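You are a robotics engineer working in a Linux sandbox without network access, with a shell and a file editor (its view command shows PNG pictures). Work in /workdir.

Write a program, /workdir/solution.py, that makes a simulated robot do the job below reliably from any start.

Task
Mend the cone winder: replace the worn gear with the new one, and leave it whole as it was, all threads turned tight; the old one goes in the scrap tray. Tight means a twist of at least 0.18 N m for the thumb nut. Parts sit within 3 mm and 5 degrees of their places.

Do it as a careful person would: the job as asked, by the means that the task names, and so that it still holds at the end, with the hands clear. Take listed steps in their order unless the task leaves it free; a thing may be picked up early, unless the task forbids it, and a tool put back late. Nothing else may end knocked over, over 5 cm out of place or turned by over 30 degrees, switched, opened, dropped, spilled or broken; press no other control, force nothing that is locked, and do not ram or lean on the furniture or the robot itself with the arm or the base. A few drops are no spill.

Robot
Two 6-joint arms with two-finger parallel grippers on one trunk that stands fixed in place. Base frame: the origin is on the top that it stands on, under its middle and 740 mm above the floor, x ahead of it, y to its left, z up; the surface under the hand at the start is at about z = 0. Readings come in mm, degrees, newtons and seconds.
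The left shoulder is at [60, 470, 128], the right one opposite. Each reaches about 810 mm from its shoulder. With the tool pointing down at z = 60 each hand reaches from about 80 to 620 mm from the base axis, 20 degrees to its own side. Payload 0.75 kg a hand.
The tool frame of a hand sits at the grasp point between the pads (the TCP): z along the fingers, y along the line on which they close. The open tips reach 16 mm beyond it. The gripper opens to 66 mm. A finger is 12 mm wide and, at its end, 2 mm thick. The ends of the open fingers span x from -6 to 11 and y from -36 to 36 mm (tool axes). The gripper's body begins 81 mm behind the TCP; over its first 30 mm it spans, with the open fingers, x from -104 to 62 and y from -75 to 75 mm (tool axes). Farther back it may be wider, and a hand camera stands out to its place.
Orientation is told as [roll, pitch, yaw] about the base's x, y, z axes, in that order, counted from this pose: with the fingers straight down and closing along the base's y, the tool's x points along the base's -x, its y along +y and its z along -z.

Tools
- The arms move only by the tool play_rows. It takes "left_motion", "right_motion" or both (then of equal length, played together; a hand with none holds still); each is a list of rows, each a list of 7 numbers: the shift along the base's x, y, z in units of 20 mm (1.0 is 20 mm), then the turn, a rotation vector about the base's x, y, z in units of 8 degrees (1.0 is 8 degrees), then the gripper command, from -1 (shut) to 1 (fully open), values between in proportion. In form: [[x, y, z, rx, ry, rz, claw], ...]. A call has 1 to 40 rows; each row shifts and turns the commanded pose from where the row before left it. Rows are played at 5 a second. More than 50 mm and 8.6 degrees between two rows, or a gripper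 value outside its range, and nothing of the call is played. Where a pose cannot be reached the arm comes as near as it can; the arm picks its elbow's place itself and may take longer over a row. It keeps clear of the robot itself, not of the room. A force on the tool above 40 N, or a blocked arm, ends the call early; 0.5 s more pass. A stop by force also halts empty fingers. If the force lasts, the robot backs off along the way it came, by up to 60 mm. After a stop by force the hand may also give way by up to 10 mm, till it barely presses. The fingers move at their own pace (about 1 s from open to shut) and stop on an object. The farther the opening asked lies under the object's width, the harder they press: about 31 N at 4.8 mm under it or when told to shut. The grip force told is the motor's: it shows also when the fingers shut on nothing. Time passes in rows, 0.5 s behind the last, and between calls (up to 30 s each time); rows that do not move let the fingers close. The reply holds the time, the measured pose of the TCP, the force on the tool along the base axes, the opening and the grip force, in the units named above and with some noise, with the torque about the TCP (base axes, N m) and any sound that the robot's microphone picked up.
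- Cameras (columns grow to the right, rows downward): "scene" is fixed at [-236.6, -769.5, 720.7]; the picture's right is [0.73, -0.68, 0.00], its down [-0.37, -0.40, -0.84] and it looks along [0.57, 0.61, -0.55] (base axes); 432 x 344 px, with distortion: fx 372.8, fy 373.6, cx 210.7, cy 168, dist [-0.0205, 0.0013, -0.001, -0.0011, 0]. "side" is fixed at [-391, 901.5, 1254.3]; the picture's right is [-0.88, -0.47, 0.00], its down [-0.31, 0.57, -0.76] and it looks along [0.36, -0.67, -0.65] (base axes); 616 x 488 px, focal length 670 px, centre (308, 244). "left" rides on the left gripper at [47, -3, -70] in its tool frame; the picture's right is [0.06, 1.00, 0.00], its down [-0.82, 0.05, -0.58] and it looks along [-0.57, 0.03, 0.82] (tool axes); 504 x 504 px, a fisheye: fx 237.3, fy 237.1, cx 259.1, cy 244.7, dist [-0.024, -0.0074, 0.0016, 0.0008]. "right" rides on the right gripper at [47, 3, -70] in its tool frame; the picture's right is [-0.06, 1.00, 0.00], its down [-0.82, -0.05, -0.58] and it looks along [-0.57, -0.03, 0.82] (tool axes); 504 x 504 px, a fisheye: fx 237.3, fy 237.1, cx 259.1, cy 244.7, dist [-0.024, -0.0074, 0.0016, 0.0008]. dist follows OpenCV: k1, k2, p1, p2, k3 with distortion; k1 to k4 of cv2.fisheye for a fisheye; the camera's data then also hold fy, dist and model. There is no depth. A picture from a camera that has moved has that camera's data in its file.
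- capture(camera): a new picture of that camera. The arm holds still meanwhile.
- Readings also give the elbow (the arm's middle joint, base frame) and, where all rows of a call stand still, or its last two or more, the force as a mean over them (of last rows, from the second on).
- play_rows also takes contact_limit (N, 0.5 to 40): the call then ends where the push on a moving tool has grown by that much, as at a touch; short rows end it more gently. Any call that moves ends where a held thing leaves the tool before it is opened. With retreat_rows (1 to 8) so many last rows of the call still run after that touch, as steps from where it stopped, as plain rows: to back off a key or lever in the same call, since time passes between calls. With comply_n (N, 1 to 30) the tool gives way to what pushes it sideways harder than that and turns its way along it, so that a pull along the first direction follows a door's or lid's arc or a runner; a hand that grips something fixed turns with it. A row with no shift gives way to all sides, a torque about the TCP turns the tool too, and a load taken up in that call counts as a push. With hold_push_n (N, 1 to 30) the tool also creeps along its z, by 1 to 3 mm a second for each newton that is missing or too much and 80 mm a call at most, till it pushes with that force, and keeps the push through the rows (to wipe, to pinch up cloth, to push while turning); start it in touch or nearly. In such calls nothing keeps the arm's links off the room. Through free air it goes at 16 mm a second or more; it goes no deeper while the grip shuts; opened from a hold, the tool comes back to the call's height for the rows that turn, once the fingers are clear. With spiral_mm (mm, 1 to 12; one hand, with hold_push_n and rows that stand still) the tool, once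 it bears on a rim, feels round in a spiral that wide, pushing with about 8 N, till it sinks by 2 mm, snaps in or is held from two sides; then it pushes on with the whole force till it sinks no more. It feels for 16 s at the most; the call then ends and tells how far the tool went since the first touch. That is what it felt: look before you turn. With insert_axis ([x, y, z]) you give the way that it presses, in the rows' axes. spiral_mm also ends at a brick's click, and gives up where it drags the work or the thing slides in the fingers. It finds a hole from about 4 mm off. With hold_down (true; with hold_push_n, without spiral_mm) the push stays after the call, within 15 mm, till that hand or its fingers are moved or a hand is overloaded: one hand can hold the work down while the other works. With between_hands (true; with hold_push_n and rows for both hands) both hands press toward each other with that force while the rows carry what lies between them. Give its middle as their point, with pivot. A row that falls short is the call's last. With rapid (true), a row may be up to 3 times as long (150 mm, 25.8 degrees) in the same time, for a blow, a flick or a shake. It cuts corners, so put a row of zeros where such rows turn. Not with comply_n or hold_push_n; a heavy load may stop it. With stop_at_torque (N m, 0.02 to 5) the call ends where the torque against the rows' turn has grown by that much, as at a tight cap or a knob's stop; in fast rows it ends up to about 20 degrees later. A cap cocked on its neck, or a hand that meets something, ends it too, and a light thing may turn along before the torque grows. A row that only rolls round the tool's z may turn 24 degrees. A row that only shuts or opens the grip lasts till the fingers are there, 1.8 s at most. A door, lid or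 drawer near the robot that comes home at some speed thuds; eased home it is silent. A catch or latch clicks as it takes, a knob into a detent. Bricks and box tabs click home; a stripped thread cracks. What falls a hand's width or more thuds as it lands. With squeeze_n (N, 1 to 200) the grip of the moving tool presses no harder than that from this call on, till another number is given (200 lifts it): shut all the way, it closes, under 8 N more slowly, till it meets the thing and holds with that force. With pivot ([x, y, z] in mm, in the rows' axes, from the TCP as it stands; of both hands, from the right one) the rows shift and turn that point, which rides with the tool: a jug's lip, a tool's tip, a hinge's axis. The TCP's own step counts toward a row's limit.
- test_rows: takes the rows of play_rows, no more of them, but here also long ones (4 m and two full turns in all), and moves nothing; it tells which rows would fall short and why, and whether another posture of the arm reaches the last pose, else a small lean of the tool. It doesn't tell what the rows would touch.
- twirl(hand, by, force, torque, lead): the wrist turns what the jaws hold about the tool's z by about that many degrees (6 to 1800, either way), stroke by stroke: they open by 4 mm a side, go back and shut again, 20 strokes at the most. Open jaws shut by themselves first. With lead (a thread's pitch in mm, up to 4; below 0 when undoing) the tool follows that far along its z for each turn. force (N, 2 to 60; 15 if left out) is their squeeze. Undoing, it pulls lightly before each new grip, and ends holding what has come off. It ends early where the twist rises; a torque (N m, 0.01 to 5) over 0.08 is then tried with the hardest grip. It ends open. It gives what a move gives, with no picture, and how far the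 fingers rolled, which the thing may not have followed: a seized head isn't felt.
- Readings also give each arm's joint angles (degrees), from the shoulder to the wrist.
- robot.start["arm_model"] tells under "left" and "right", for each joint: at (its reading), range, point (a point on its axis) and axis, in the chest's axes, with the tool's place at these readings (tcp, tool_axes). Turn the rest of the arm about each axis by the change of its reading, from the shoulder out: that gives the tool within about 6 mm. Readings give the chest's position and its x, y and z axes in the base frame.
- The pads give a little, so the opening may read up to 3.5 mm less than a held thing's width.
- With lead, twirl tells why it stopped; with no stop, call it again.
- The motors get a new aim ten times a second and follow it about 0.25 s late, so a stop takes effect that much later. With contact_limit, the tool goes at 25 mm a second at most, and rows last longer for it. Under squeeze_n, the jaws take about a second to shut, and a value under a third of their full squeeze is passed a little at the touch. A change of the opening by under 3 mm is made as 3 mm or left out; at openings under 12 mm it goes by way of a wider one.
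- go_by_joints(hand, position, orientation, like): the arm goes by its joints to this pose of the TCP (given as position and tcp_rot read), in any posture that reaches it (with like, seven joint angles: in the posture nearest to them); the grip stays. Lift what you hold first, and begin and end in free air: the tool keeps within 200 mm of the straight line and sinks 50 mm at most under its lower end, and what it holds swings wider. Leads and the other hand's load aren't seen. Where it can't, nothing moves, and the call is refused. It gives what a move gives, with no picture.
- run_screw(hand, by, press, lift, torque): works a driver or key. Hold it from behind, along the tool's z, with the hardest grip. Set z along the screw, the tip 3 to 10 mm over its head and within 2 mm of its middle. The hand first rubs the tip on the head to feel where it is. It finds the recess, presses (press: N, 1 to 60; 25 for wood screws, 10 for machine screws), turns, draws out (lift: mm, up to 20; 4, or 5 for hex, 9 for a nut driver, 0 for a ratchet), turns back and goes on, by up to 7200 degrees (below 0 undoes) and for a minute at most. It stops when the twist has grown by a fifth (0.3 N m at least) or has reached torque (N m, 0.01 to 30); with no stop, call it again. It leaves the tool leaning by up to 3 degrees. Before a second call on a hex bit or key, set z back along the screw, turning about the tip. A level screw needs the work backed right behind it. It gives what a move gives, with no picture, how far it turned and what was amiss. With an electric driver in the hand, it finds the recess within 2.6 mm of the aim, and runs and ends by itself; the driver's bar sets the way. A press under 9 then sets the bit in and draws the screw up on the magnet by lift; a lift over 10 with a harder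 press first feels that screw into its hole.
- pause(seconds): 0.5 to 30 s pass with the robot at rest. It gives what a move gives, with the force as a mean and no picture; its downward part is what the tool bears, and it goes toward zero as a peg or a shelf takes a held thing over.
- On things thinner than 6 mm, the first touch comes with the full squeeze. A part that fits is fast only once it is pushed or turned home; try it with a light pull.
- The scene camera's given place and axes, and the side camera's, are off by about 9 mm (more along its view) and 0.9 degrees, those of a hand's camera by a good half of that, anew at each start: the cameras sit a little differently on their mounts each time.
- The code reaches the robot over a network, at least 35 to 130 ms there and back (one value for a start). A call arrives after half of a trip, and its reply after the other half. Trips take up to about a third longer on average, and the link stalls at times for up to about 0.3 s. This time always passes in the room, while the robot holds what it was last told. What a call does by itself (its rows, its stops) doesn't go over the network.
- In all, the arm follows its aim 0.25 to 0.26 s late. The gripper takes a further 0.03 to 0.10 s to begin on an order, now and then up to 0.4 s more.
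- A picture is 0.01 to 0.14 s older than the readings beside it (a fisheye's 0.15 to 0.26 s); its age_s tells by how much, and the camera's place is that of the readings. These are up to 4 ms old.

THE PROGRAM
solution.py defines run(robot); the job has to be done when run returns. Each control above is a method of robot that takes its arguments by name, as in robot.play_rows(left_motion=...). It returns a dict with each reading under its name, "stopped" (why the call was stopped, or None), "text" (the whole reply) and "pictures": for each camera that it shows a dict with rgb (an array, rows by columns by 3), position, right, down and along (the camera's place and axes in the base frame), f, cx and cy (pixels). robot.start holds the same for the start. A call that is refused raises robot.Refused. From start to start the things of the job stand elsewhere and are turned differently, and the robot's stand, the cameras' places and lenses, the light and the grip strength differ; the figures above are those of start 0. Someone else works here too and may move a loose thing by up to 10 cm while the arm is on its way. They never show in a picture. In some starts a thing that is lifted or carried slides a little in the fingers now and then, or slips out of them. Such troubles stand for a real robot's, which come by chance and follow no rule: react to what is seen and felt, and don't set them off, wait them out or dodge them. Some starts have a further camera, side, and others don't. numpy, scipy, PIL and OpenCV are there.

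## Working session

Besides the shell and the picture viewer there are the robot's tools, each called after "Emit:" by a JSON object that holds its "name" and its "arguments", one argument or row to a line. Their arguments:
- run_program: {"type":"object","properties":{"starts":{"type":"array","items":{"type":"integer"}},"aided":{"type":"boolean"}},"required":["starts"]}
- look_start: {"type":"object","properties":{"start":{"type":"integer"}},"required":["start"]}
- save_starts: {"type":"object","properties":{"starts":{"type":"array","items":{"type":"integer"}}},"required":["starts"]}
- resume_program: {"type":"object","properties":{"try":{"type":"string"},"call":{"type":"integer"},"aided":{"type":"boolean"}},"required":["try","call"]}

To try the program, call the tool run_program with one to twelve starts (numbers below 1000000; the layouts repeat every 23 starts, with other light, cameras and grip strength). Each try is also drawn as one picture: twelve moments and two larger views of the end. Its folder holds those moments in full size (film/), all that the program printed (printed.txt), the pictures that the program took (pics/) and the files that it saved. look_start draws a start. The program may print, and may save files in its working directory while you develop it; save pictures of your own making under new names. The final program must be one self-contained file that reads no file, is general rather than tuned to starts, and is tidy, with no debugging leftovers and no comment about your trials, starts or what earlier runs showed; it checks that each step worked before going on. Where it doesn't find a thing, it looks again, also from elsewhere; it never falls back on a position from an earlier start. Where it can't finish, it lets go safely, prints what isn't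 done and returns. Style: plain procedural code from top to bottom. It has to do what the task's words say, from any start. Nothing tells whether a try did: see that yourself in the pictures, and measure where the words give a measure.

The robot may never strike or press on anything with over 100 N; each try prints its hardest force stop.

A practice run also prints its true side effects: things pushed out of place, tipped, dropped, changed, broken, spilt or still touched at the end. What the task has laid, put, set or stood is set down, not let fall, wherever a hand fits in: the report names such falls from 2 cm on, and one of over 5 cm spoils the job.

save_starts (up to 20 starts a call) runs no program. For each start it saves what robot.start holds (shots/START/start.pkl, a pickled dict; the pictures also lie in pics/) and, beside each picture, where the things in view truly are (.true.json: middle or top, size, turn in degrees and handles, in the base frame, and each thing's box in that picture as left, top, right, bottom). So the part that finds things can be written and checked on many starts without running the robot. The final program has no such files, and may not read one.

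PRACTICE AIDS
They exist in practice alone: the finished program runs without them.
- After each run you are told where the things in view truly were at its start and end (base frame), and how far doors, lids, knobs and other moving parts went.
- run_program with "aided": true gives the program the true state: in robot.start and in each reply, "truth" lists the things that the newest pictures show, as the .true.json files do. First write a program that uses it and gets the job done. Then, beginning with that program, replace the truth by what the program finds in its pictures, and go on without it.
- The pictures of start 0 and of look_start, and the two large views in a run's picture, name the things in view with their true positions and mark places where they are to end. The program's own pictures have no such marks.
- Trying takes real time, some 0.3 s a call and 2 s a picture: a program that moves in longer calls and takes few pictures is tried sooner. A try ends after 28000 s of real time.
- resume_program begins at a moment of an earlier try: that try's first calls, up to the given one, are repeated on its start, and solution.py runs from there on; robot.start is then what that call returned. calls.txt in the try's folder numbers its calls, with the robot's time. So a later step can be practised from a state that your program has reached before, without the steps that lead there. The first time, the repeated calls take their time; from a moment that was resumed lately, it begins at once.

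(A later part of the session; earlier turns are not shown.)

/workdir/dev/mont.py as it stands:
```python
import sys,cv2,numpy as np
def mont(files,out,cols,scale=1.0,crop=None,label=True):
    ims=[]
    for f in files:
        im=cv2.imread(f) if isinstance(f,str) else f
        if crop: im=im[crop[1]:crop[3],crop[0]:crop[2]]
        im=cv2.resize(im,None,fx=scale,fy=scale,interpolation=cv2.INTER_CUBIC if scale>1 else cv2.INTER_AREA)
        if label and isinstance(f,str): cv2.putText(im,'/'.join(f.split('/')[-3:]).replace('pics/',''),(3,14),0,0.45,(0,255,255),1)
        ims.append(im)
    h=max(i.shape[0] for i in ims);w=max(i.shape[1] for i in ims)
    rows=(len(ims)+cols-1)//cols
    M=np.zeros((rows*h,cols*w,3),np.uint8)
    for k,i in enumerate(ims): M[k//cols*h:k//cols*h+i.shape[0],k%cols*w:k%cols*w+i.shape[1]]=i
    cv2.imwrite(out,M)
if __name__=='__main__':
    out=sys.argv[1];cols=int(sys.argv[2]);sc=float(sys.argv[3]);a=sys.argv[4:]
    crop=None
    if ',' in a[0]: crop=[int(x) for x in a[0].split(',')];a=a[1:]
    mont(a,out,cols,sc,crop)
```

View /workdir/v/a.png

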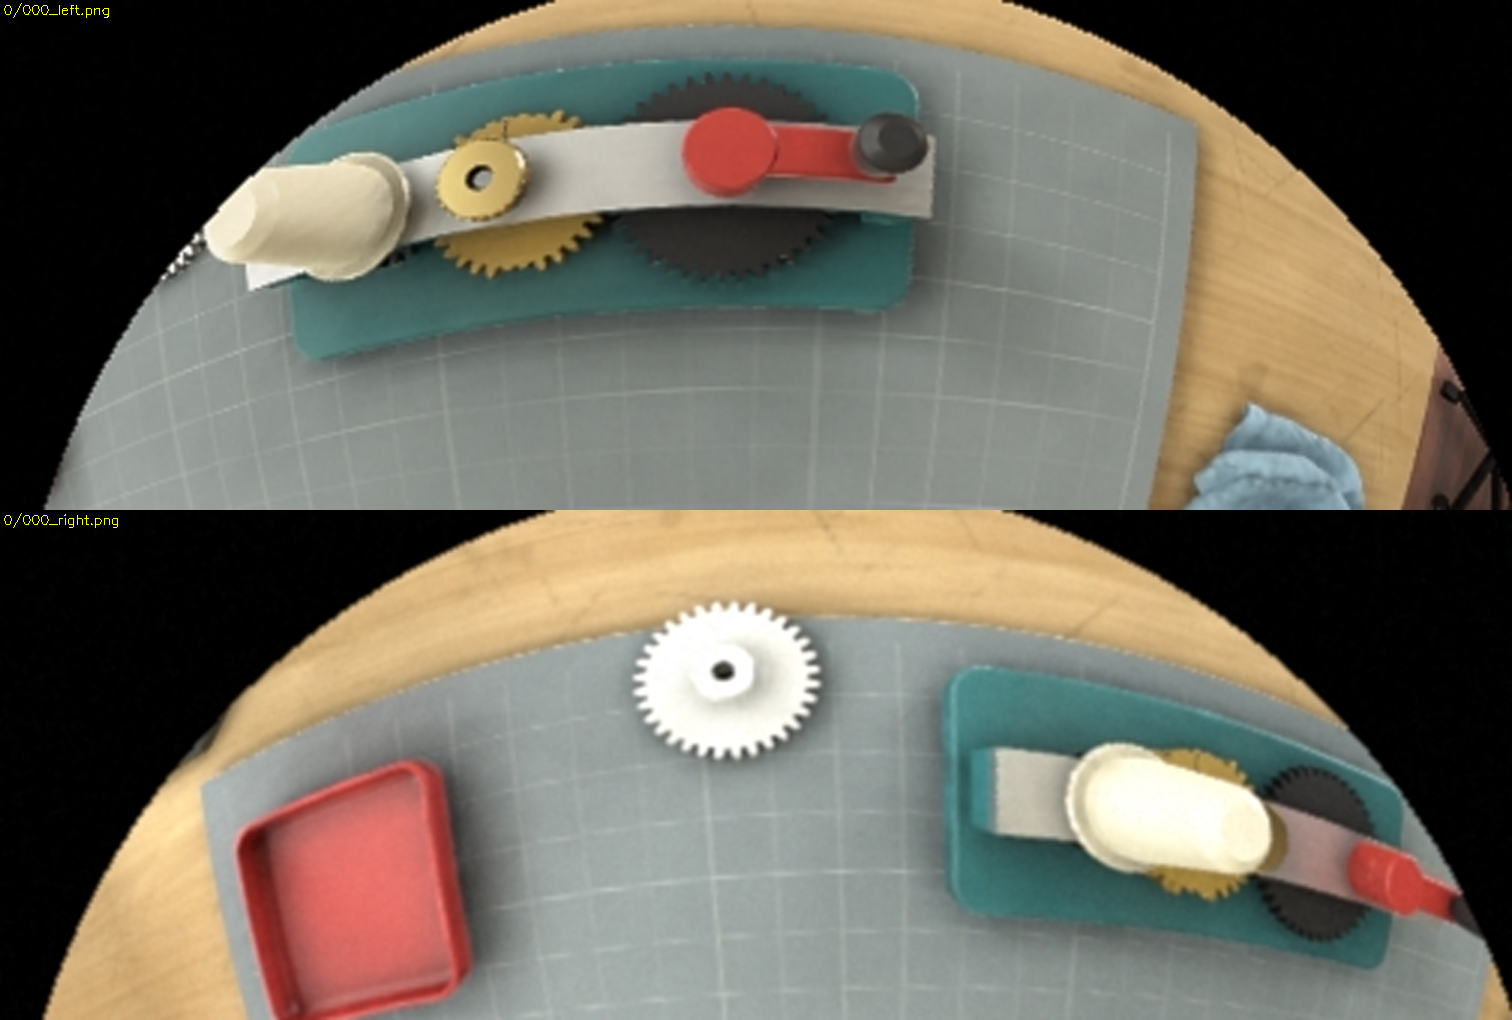

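View /workdir/v/b.png

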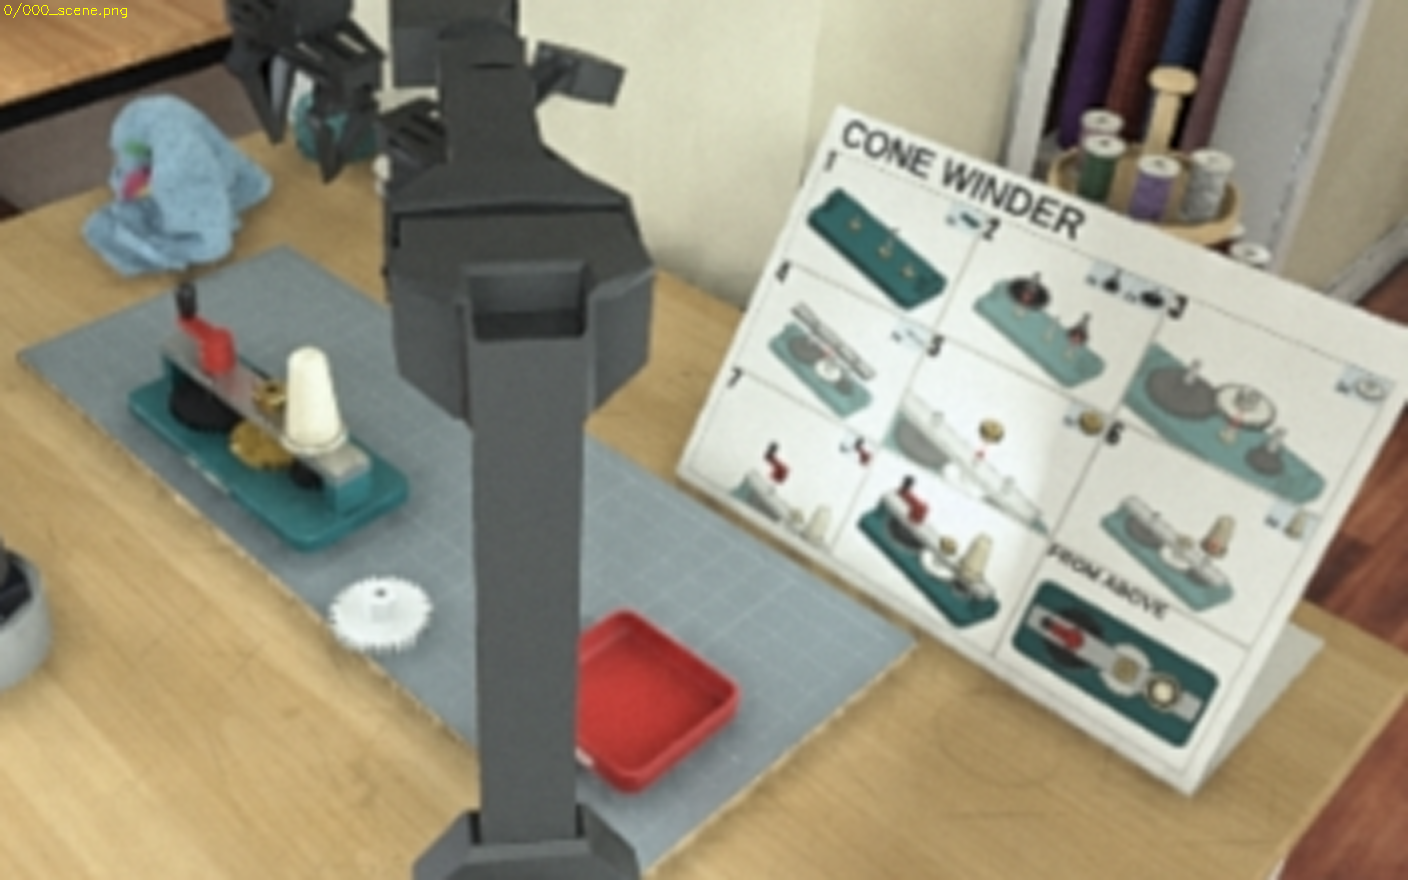

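```bash
cd /workdir; cat > dev/lib0.py <<'E'
import numpy as np, cv2, pickle, time
from scipy.spatial.transform import Rotation as Rot
R0=np.diag([-1.,1,-1])
def rpyR(r): return Rot.from_euler('xyz',r,degrees=True).as_matrix()@R0
def Rrpy(R): return Rot.from_matrix(R@R0).as_euler('xyz',degrees=True)
S={}
def init(robot):
    S['robot']=robot; S['last']=robot.start; S['grip']={'left':1.,'right':1.}
    S['n']=0
def pose(h):
    r=S['last']; return np.array(r[h+'_position']),rpyR(r[h+'_tcp_rot'])
def show(h,tag=''):
    r=S['last']; print(tag,h,r['clock'],r[h+'_position'],r[h+'_tcp_rot'],'F',r[h+'_force'],'M',r[h+'_moment'],'w',r[h+'_width'],r[h+'_grasp_force'],r[h+'_joint angles'],r['stopped'])
def rel(h,d,rv=(0,0,0),grip=None,step=30,astep=7,n=None,tail=0,**kw):
    d=np.array(d,float);rv=np.array(rv,float)
    if grip is not None: S['grip'][h]=grip
    if n is None: n=max(1,int(np.ceil(max(np.linalg.norm(d)/step,np.linalg.norm(rv)/astep))))
    rows=[list(d/n/20)+list(rv/n/8)+[S['grip'][h]]]*n+[[0]*6+[S['grip'][h]]]*tail
    for i in range(0,len(rows),40):
        S['last']=S['robot'].play_rows(**{h+'_motion':rows[i:i+40]},**kw)
    return S['last']
def goto(h,p,rpy,it=1,**kw):
    for i in range(it):
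        p0,Rc=pose(h)
        rv=Rot.from_matrix(rpyR(rpy)@Rc.T).as_rotvec(degrees=True)
        rel(h,np.array(p)-p0,rv,**kw)
    return S['last']
def snap(cam,tag=None):
    r=S['robot'].capture(camera=cam)
    if tag: pickle.dump(r,open(f'{tag}.pkl','wb'))
    return r
E
cat > dev/e1.py <<'E'
def run(robot):
    init(robot)
    print([m for m in dir(robot) if not m.startswith('_')])
    for i in range(3):
        r=rel('right',(0,0,0)); show('right','zero')
    print(r['text']); print(r.keys(), list(r['pictures']))
    for d in [(20,0,0),(-20,0,0),(0,20,0),(0,-20,0),(0,0,20),(0,0,-20),(1,0,0),(1,0,0),(1,0,0),(1,0,0),(1,0,0),(1,0,0),(-1,0,0),(-1,0,0),(-1,0,0),(-1,0,0),(-1,0,0),(-1,0,0)]:
        rel('right',d); show('right',str(d))
    goto('right',(420,-390,230),(0,-20,0)); show('right','leaflet'); r=snap('right'); print(r['text'])
    goto('right',(440,-480,190),(0,-20,0)); show('right','leaflet'); snap('right')
    goto('right',(440,-320,190),(0,-20,0)); show('right','leaflet'); snap('right')
    goto('right',(300,-320,230),(0,0,0)); show('right')
    goto('left',(200,150,230),(0,0,0)); show('left')
    goto('left',(170,30,110),(0,0,0)); show('left'); snap('left')
    goto('left',(170,30,60),(0,-25,0)); show('left'); snap('left')
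    goto('left',(170,90,60),(0,-25,0)); show('left'); snap('left')
    goto('left',(170,-30,60),(0,-25,0)); show('left'); snap('left')
    goto('left',(170,30,170),(0,0,0)); show('left'); snap('left')
    goto('left',(255,30,170),(0,20,0)); show('left'); snap('left')
    snap('scene'); snap('side')
E
cat dev/lib0.py dev/e1.py > solution.py
```

```text
(no output)
```

Emit:
{"name": "run_program", "arguments": {
  "starts": [0],
  "aided": true
}}

```text
start 0: the program ran to its end; ended at 37 s after 43 calls; force stops 0; side effects: none; picture: runs/003_start0/film.png
truly, at the start (base frame, mm): drive gear middle [255.0, 82.0, 58.0], turned -90.0 degrees; spindle gear middle [255.0, -40.0, 58.0], turned -90.0 degrees; new gear middle [208.0, -172.0, 23.0], turned -121.0 degrees; bridge plate middle [255.0, 30.0, 62.0], turned -90.0 degrees; thumb nut middle [255.0, 10.0, 75.0], turned -90.0 degrees; winding head middle [255.0, -40.0, 104.0], turned -90.0 degrees; winder crank middle [255.0, 99.0, 96.0], turned -90.0 degrees; worn gear middle [255.0, 10.0, 44.0], turned -84.0 degrees; scrap tray top [270.0, -340.0, 15.0], turned -90.0 degrees; cone winder base middle [255.0, 30.0, 44.0], turned -90.0 degrees; cone winder project board middle [320.0, -70.0, 6.0], turned -90.0 degrees; scrap tray middle [270.0, -340.0, 22.0], turned -90.0 degrees; cone winder leaflet middle [574.0, -405.0, 133.0], turned -90.0 degrees; paper tape roll middle [650.0, 220.0, 8.0], turned -90.0 degrees; blue t-shirt middle [422.0, 421.0, 34.0], its own corners (two of the hem, then the upper outer ends) [[422.0, 352.0, 2.0], [422.0, 409.0, 1.0], [516.0, 450.0, 1.0], [340.0, 362.0, 5.0]], the middle of its top edge [427.0, 512.0, 2.0], 21% lying open; ribbon reel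 middle [640.0, 315.0, 11.0], turned -20.0 degrees
truly, at the end (base frame, mm): drive gear middle [255.0, 82.0, 58.0], turned -90.0 degrees; spindle gear middle [255.0, -40.0, 58.0], turned -90.0 degrees; new gear middle [208.0, -172.0, 23.0], turned -121.0 degrees; bridge plate middle [255.0, 30.0, 62.0], turned -90.0 degrees; thumb nut middle [255.0, 10.0, 75.0], turned -90.0 degrees; winding head middle [255.0, -40.0, 104.0], turned -90.0 degrees; winder crank middle [255.0, 99.0, 96.0], turned -90.0 degrees; worn gear middle [255.0, 10.0, 44.0], turned -84.0 degrees; scrap tray top [270.0, -340.0, 15.0], turned -90.0 degrees; cone winder base middle [255.0, 30.0, 44.0], turned -90.0 degrees; cone winder project board middle [320.0, -70.0, 6.0], turned -90.0 degrees; scrap tray middle [270.0, -340.0, 22.0], turned -90.0 degrees; cone winder leaflet middle [574.0, -405.0, 133.0], turned -90.0 degrees; blue t-shirt middle [422.0, 421.0, 34.0], its own corners (two of the hem, then the upper outer ends) [[422.0, 352.0, 2.0], [422.0, 409.0, 1.0], [516.0, 450.0, 1.0], [340.0, 362.0, 5.0]], the middle of its top edge [427.0, 512.0, 2.0], 21% lying open
0, 93.2, 49.8] None
(-1, 0, 0) right 14.2 [317.6, -164.8, 222.4] [-1.4, 1.2, 0.0] F [0.5, 0.3, 0.0] M [0.05, -0.04, -0.04] w 66.0 0.1 [49.8, 9.0, 0.0, 79.7, 0.0, 93.2, 49.8] None
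(-1, 0, 0) right 15.0 [317.6, -164.8, 222.4] [-1.4, 1.2, 0.0] F [2.0, 1.3, -0.6] M [-0.03, 0.03, 0.01] w 66.0 0.0 [49.8, 9.0, 0.0, 79.7, 0.0, 93.2, 49.8] None
(-1, 0, 0) right 15.9 [317.6, -164.8, 222.4] [-1.4, 1.2, 0.0] F [2.4, 2.3, 0.9] M [-0.07, 0.05, 0.0] w 66.0 0.0 [49.8, 9.0, 0.0, 79.7, 0.0, 93.2, 49.8] None
(-1, 0, 0) right 16.7 [316.7, -164.5, 221.7] [-1.4, 1.2, 0.0] F [3.5, 4.0, 2.7] M [-0.06, 0.07, 0.01] w 66.0 0.1 [50.0, 9.0, 0.0, 79.8, 0.0, 93.1, 49.9] None
(-1, 0, 0) right 17.5 [315.2, -164.5, 220.7] [-1.5, 1.2, 0.0] F [2.6, 2.5, 1.9] M [-0.06, 0.07, 0.02] w 66.0 0.1 [50.1, 8.8, 0.0, 80.3, 0.0, 92.9, 50.1] None
leaflet right 20.0 [420.0, -389.6, 233.6] [1.3, -19.5, 0.0] F [3.7, 0.8, 1.7] M [-0.03, 0.09, -0.01] w 66.0 0.0 [14.5, -10.6, 0.0, 102.9, -3.8, 68.5, 15.0] None
taken
leaflet right 21.6 [435.5, -479.6, 199.3] [0.4, -21.5, 0.0] F [0.3, 0.3, 2.3] M [-0.02, 0.11, -0.04] w 66.0 0.1 [-2.1, -10.1, 0.0, 109.4, 1.4, 59.2, -2.7] None
leaflet right 23.6 [439.4, -324.0, 185.2] [-0.2, -19.7, 0.0] F [-1.9, -1.8, -1.5] M [0.03, -0.05, 0.04] w 66.0 0.1 [25.2, -1.8, 0.0, 102.6, -9.6, 61.7, 28.5] None
 right 25.3 [311.5, -317.2, 228.7] [-0.3, 0.0, 0.3] F [3.0, 1.6, 1.8] M [0.03, -0.11, 0.0] w 66.0 0.0 [31.5, -12.2, 0.0, 103.2, -0.3, 89.2, 31.2] None
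 left 27.2 [202.8, 146.8, 231.1] [0.6, 0.1, 0.1] F [0.7, -4.6, 1.5] M [0.06, 0.04, -0.02] w 66.0 0.1 [66.3, -0.8, 0.0, 90.4, -0.1, 91.0, 66.3] None
 left 29.0 [163.6, 40.5, 114.3] [-0.3, -0.5, 0.0] F [-1.2, 4.6, -0.7] M [0.08, 0.01, -0.03] w 66.0 0.1 [76.6, 18.4, 0.0, 87.0, -0.4, 74.2, 76.6] None
 left 30.6 [171.2, 23.7, 65.1] [-1.4, -24.6, 0.0] F [0.5, -0.8, 2.0] M [0.07, 0.0, 0.02] w 66.0 0.0 [86.4, 23.3, 0.0, 93.0, -27.6, 63.3, 98.5] None
 left 31.9 [169.2, 90.9, 45.6] [2.4, -25.3, -1.2] F [-0.6, -5.0, -0.6] M [0.04, 0.0, 0.05] w 66.0 0.1 [86.5, 16.3, 0.0, 108.9, -29.9, 58.9, 102.4] None
 left 33.7 [174.4, -28.0, 67.5] [-1.2, -25.4, 0.8] F [0.4, 6.3, 0.9] M [-0.08, 0.0, -0.06] w 66.0 0.1 [86.6, 32.8, 0.0, 76.6, -26.9, 70.2, 96.3] None
 left 35.3 [168.8, 27.6, 151.7] [1.9, 0.2, 0.2] F [0.2, 0.7, -3.1] M [-0.09, -0.06, 0.06] w 66.0 0.0 [76.3, 21.3, 0.0, 75.4, -0.2, 85.3, 76.5] None
 left 36.6 [254.1, 33.2, 188.2] [-2.0, 19.5, 0.6] F [-4.1, 5.6, -2.9] M [-0.04, -0.01, 0.01] w 66.0 0.1 [58.7, 30.3, 0.0, 56.0, 18.2, 101.6, 62.1] None
```

```bash
cd /workdir; ls runs/003_start0 runs/003_start0/*; cat runs/003_start0/printed.txt | cut -c1-260 | head -60; head -20 runs/003_start0/calls.txt | cut -c1-200
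```

```text
runs/003_start0/calls.txt
runs/003_start0/film.png
runs/003_start0/printed.txt
runs/003_start0/solution.py

runs/003_start0:
calls.txt
film
film.png
pics
printed.txt
solution.py

runs/003_start0/film:
00_0s.png
01_6s.png
02_6s.png
03_11s.png
04_17s.png
05_22s.png
06_22s.png
07_27s.png
08_34s.png
09_37s.png
10_37s.png
11_37s.png

runs/003_start0/pics:
000_left.json
000_left.png
000_right.json
000_right.png
000_scene.json
000_scene.png
000_side.json
000_side.png
026_right.json
026_right.png
028_right.json
028_right.png
031_right.json
031_right.png
036_left.json
036_left.png
038_left.json
038_left.png
040_left.json
040_left.png
043_left.json
043_left.png
045_left.json
045_left.png
047_left.json
047_left.png
048_scene.json
048_scene.png
049_side.json
049_side.png
['Refused', 'start']
zero right 0.8 [313.3, -165.8, 227.4] [-0.7, 0.6, 0.0] F [-0.7, -0.8, -0.7] M [0.03, -0.01, -0.01] w 66.0 0.1 [50.2, 7.7, 0.0, 80.4, 0.0, 92.8, 50.1] None
zero right 1.6 [313.3, -165.8, 227.4] [-0.7, 0.6, 0.0] F [0.1, -0.7, -0.8] M [0.03, 0.0, -0.02] w 66.0 0.0 [50.2, 7.7, 0.0, 80.4, 0.0, 92.8, 50.1] None
zero right 2.5 [313.3, -165.8, 227.4] [-0.7, 0.6, 0.0] F [-0.2, -0.5, 0.1] M [0.04, -0.05, 0.01] w 66.0 0.0 [50.2, 7.7, 0.0, 80.4, 0.0, 92.8, 50.1] None
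clock: 2.5
left_position: [346.3, 78.6, 227.3]
left_tcp_rot: [0.8, 0.4, 0.0]
left_force: [0.3, -1.1, 1.1]
left_mean force: [0.67, -0.97, 1.16]
left_moment: [0.05, 0.07, 0.01]
left_width: 66.0
left_grasp_force: 0.1
left_joint angles: [53.9, 28.3, 0.0, 49.6, -0.1, 103.0, 53.8]
left_elbow: [175.0, 313.0, 364.1]
right_position: [313.3, -165.8, 227.4]
right_tcp_rot: [-0.7, 0.6, 0.0]
right_force: [-0.2, -0.5, 0.1]
right_mean force: [-0.6, -0.8, -0.47]
right_moment: [0.04, -0.05, 0.01]
right_width: 66.0
right_grasp_force: 0.0
right_joint angles: [50.2, 7.7, 0.0, 80.4, 0.0, 92.8, 50.1]
right_elbow: [123.9, -393.9, 417.0]
right joints allow a turn about the tool's z of: [120.0, -220.0]
chest position: [0.0, -0.0, 128.0]
chest axes: [[1.0, 0.0, 0.0], [0.0, 1.0, 0.0], [0.0, 0.0, 1.0]]
dict_keys(['stopped', 'text', 'clock', 'left_position', 'left_tcp_rot', 'left_force', 'left_mean force', 'left_moment', 'left_width', 'left_grasp_force', 'left_joint angles', 'left_elbow', 'right_position', 'right_tcp_rot', 'right_force', 'right_mean force', '
(20, 0, 0) right 3.3 [330.2, -166.2, 228.5] [-0.6, 0.5, 0.0] F [-3.6, -3.6, -2.1] M [0.08, -0.03, 0.01] w 66.0 0.1 [48.4, 9.8, 0.0, 77.3, 0.0, 93.7, 48.3] None
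(-20, 0, 0) right 4.1 [317.4, -164.0, 220.6] [-1.5, 1.3, 0.0] F [3.1, 3.6, 1.8] M [-0.05, 0.04, 0.01] w 66.0 0.0 [49.9, 9.3, 0.0, 79.6, 0.0, 93.2, 49.9] None
(0, 20, 0) right 5.0 [312.9, -148.6, 227.6] [-0.6, 0.5, 0.0] F [-2.7, -3.6, -1.9] M [0.09, -0.06, -0.01] w 66.0 0.1 [51.8, 10.3, 0.0, 76.8, 0.0, 93.7, 51.8] None
(0, -20, 0) right 5.8 [314.0, -161.9, 221.2] [-1.5, 1.3, 0.1] F [3.0, 4.3, 2.1] M [-0.04, 0.08, 0.01] w 66.0 0.2 [50.5, 9.1, 0.0, 79.7, 0.0, 93.1, 50.4] None
(0, 0, 20) right 6.6 [313.6, -164.5, 236.9] [-1.8, 1.5, 0.0] F [-0.2, -0.2, -1.6] M [0.1, -0.06, 0.0] w 66.0 0.0 [50.3, 9.0, 0.0, 76.9, 0.0, 96.4, 50.2] None
(0, 0, -20) right 7.5 [315.2, -163.2, 223.0] [-1.4, 1.2, 0.0] F [3.2, 5.1, 1.9] M [-0.02, 0.04, -0.02] w 66.0 0.1 [50.2, 9.0, 0.0, 79.6, 0.0, 93.3, 50.2] None
(1, 0, 0) right 8.4 [315.7, -163.3, 222.5] [-1.4, 1.2, 0.0] F [2.0, 2.9, 1.7] M [-0.06, 0.08, 0.0] w 66.0 0.1 [50.2, 9.0, 0.0, 79.7, 0.0, 93.2, 50.1] None
(1, 0, 0) right 9.2 [315.7, -163.3, 222.5] [-1.4, 1.2, 0.0] F [0.9, 2.6, 0.0] M [-0.04, 0.04, 0.02] w 66.0 0.0 [50.2, 9.0, 0.0, 79.7, 0.0, 93.2, 50.1] None
(1, 0, 0) right 10.0 [316.3, -164.0, 222.5] [-1.4, 1.2, 0.0] F [0.9, 0.5, -1.2] M [-0.01, -0.03, -0.03] w 66.0 0.0 [50.0, 9.0, 0.0, 79.7, 0.0, 93.2, 50.0] None
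(1, 0, 0) right 10.9 [317.0, -164.4, 222.4] [-1.4, 1.2, 0.0] F [0.0, -0.4, -1.2] M [0.03, 0.02, -0.04] w 66.0 0.0 [49.9, 9.0, 0.0, 79.7, 0.0, 93.2, 49.9] None
(1, 0, 0) right 11.7 [317.6, -164.7, 222.4] [-1.4, 1.2, 0.0] F [-0.2, -0.3, -1.5] M [0.08, -0.01, -0.02] w 66.0 0.0 [49.8, 9.0, 0.0, 79.6, 0.0, 93.2, 49.8] None
(1, 0, 0) right 12.5 [317.6, -164.7, 222.4] [-1.4, 1.2, 0.0] F [-1.2, -0.8, -2.2] M [0.06, -0.03, -0.03] w 66.0 0.0 [49.8, 9.0, 0.0, 79.6, 0.0, 93.2, 49.8] None
(-1, 0, 0) right 13.3 [317.6, -164.7, 222.4] [-1.4, 1.2, 0.0] F [-0.8, -1.0, -1.7] M [0.08, -0.04, -0.01] w 66.0 0.1 [49.8, 9.0, 0.0, 79.7, 0.0, 93.2, 49.8] None
(-1, 0, 0) right 14.2 [317.6, -164.8, 222.4] [-1.4, 1.2, 0.0] F [0.5, 0.3, 0.0] M [0.05, -0.04, -0.04] w 66.0 0.1 [49.8, 9.0, 0.0, 79.7, 0.0, 93.2, 49.8] None
(-1, 0, 0) right 15.0 [317.6, -164.8, 222.4] [-1.4, 1.2, 0.0] F [2.0, 1.3, -0.6] M [-0.03, 0.03, 0.01] w 66.0 0.0 [49.8, 9.0, 0.0, 79.7, 0.0, 93.2, 49.8] None
(-1, 0, 0) right 15.9 [317.6, -164.8, 222.4] [-1.4, 1.2, 0.0] F [2.4, 2.3, 0.9] M [-0.07, 0.05, 0.0] w 66.0 0.0 [49.8, 9.0, 0.0, 79.7, 0.0, 93.2, 49.8] None
(-1, 0, 0) right 16.7 [316.7, -164.5, 221.7] [-1.4, 1.2, 0.0] F [3.5, 4.0, 2.7] M [-0.06, 0.07, 0.01] w 66.0 0.1 [50.0, 9.0, 0.0, 79.8, 0.0, 93.1, 49.9] None
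(-1, 0, 0) right 17.5 [315.2, -164.5, 220.7] [-1.5, 1.2, 0.0] F [2.6, 2.5, 1.9] M [-0.06, 0.07, 0.02] w 66.0 0.1 [50.1, 8.8, 0.0, 80.3, 0.0, 92.9, 50.1] None
leaflet right 20.0 [420.0, -389.6, 233.6] [1.3, -19.5, 0.0] F [3.7, 0.8, 1.7] M [-0.03, 0.09, -0.01] w 66.0 0.0 [14.5, -10.6, 0.0, 102.9, -3.8, 68.5, 15.0] None
taken
leaflet right 21.6 [435.5, -479.6, 199.3] [0.4, -21.5, 0.0] F [0.3, 0.3, 2.3] M [-0.02, 0.11, -0.04] w 66.0 0.1 [-2.1, -10.1, 0.0, 109.4, 1.4, 59.2, -2.7] None
leaflet right 23.6 [439.4, -324.0, 185.2] [-0.2, -19.7, 0.0] F [-1.9, -1.8, -1.5] M [0.03, -0.05, 0.04] w 66.0 0.1 [25.2, -1.8, 0.0, 102.6, -9.6, 61.7, 28.5] None
 right 25.3 [311.5, -317.2, 228.7] [-0.3, 0.0, 0.3] F [3.0, 1.6, 1.8] M [0.03, -0.11, 0.0] w 66.0 0.0 [31.5, -12.2, 0.0, 103.2, -0.3, 89.2, 31.2] None
 left 27.2 [202.8, 146.8, 231.1] [0.6, 0.1, 0.1] F [0.7, -4.6, 1.5] M [0.06, 0.04, -0.02] w 66.0 0.1 [66.3, -0.8, 0.0, 90.4, -0.1, 91.0, 66.3] None
 left 29.0 [163.6, 40.5, 114.3] [-0.3, -0.5, 0.0] F [-1.2, 4.6, -0.7] M [0.08, 0.01, -0.03] w 66.0 0.1 [76.6, 18.4, 0.0, 87.0, -0.4, 74.2, 76.6] None
 left 30.6 [171.2, 23.7, 65.1] [-1.4, -24.6, 0.0] F [0.5, -0.8, 2.0] M [0.07, 0.0, 0.02] w 66.0 0.0 [86.4, 23.3, 0.0, 93.0, -27.6, 63.3, 98.5] None
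 left 31.9 [169.2, 90.9, 45.6] [2.4, -25.3, -1.2] F [-0.6, -5.0, -0.6] M [0.04, 0.0, 0.05] w 66.0 0.1 [86.5, 16.3, 0.0, 108.9, -29.9, 58.9, 102.4] None
 left 33.7 [174.4, -28.0, 67.5] [-1.2, -25.4, 0.8] F [0.4, 6.3, 0.9] M [-0.08, 0.0, -0.06] w 66.0 0.1 [86.6, 32.8, 0.0, 76.6, -26.9, 70.2, 96.3] None
 left 35.3 [168.8, 27.6, 151.7] [1.9, 0.2, 0.2] F [0.2, 0.7, -3.1] M [-0.09, -0.06, 0.06] w 66.0 0.0 [76.3, 21.3, 0.0, 75.4, -0.2, 85.3, 76.5] None
 left 36.6 [254.1, 33.2, 188.2] [-2.0, 19.5, 0.6] F [-4.1, 5.6, -2.9] M [-0.04, -0.01, 0.01] w 66.0 0.1 [58.7, 30.3, 0.0, 56.0, 18.2, 101.6, 62.1] None
1 0.8 s play_rows
2 1.6 s play_rows
3 2.5 s play_rows
4 3.3 s play_rows
5 4.1 s play_rows
6 5.0 s play_rows
7 5.8 s play_rows
8 6.6 s play_rows
9 7.5 s play_rows
10 8.4 s play_rows
11 9.2 s play_rows
12 10.0 s play_rows
13 10.9 s play_rows
14 11.7 s play_rows
15 12.5 s play_rows
16 13.3 s play_rows
17 14.2 s play_rows
18 15.0 s play_rows
19 15.9 s play_rows
20 16.7 s play_rows
```

```bash
cd /workdir; P=runs/003_start0/pics; python3 dev/mont.py v/a.png 3 1.3 $P/036_left.png $P/038_left.png $P/040_left.png $P/043_left.png $P/045_left.png $P/047_left.png
python3 - <<'E'
import cv2,json,numpy as np
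P='runs/003_start0/pics/'
# rectify leaflet pics
out=[]
for n in ['026_right','028_right','031_right']:
    im=cv2.imread(P+n+'.png');out.append(cv2.resize(im[::-1,::-1][170:504,60:460],None,fx=2.4,fy=2.4,interpolation=cv2.INTER_CUBIC))
cv2.imwrite('v/b.png',np.vstack([np.hstack(out[:2]),np.hstack([out[2],out[2]*0])]))
E
```

```text
(no output)
```

View /workdir/v/a.png

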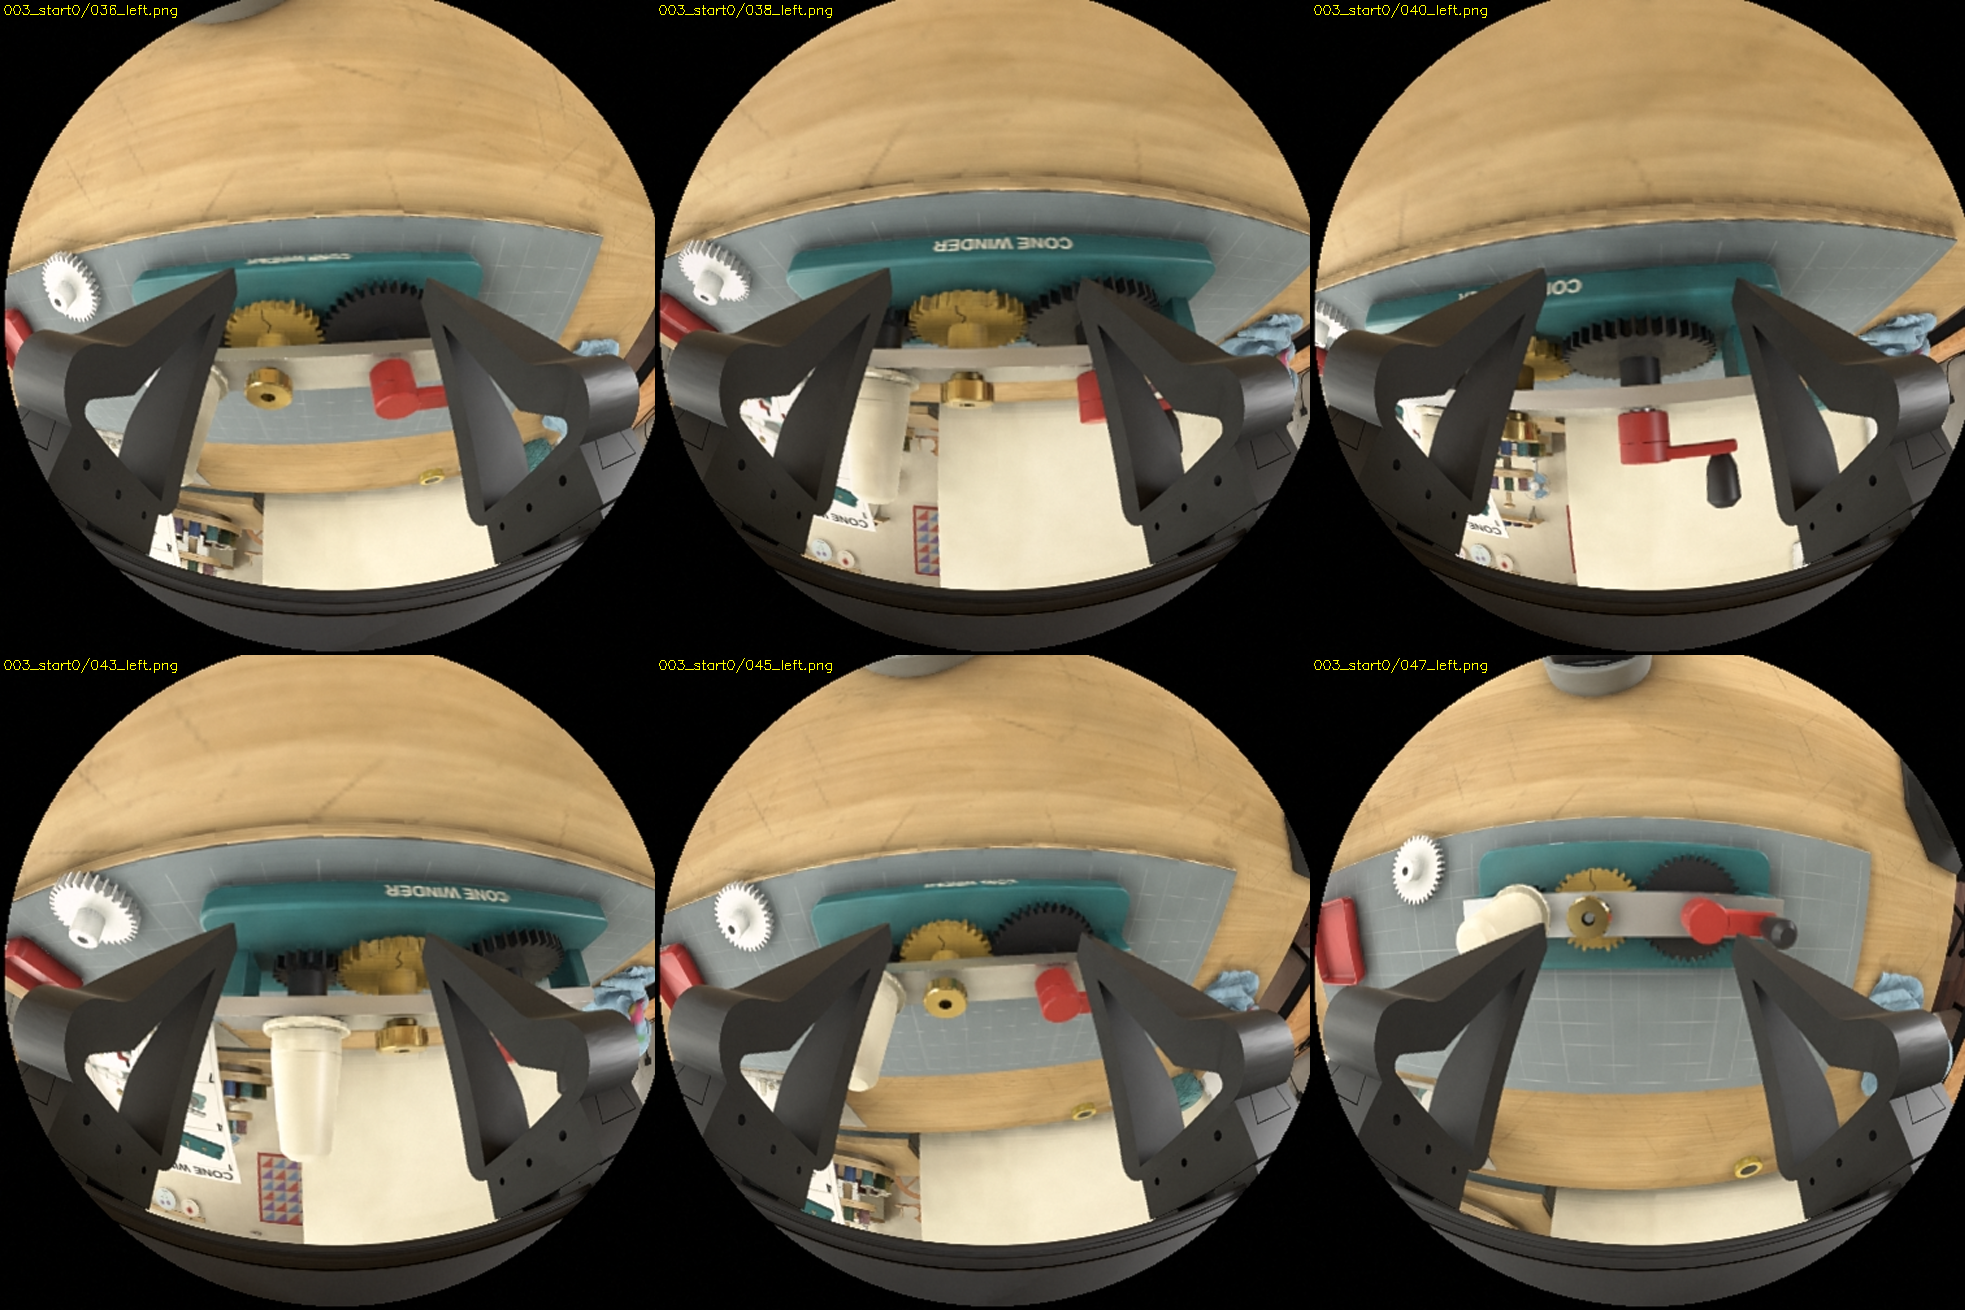

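View /workdir/v/b.png

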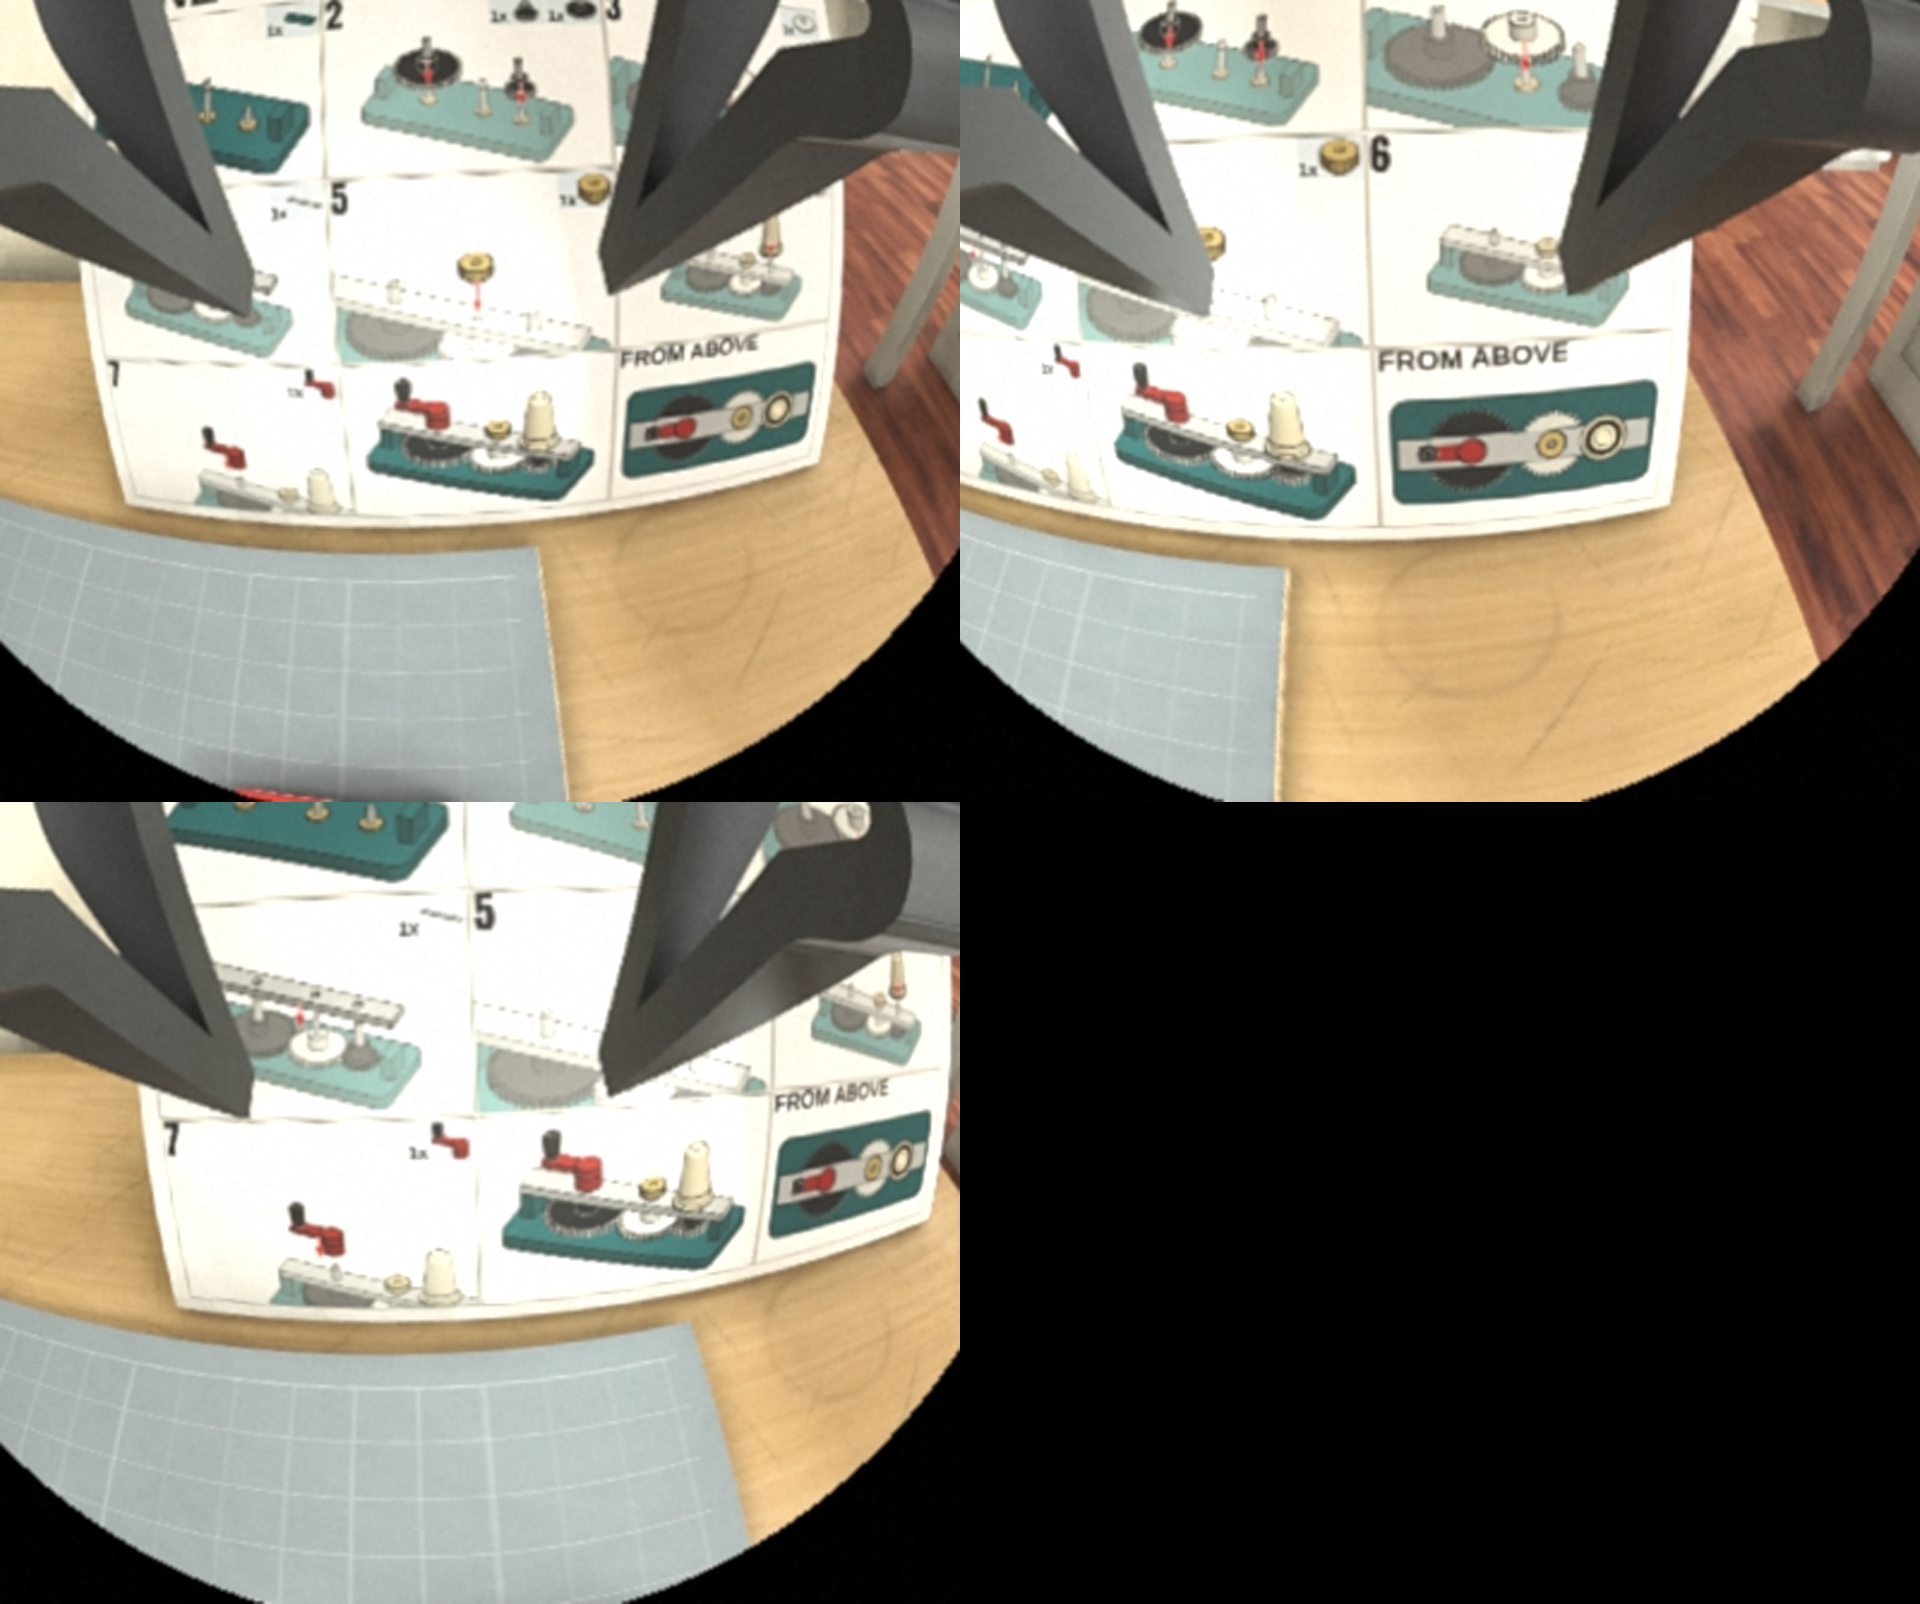

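```bash
cd /workdir; python3 dev/mont.py v/a.png 4 1 0,0,504,260 $(for i in $(seq 1 23); do echo shots/$i/pics/000_right.png; done); python3 dev/mont.py v/b.png 5 0.9 $(for i in $(seq 1 20); do echo shots/$i/pics/000_scene.png; done)
```

```text
(no output)
```

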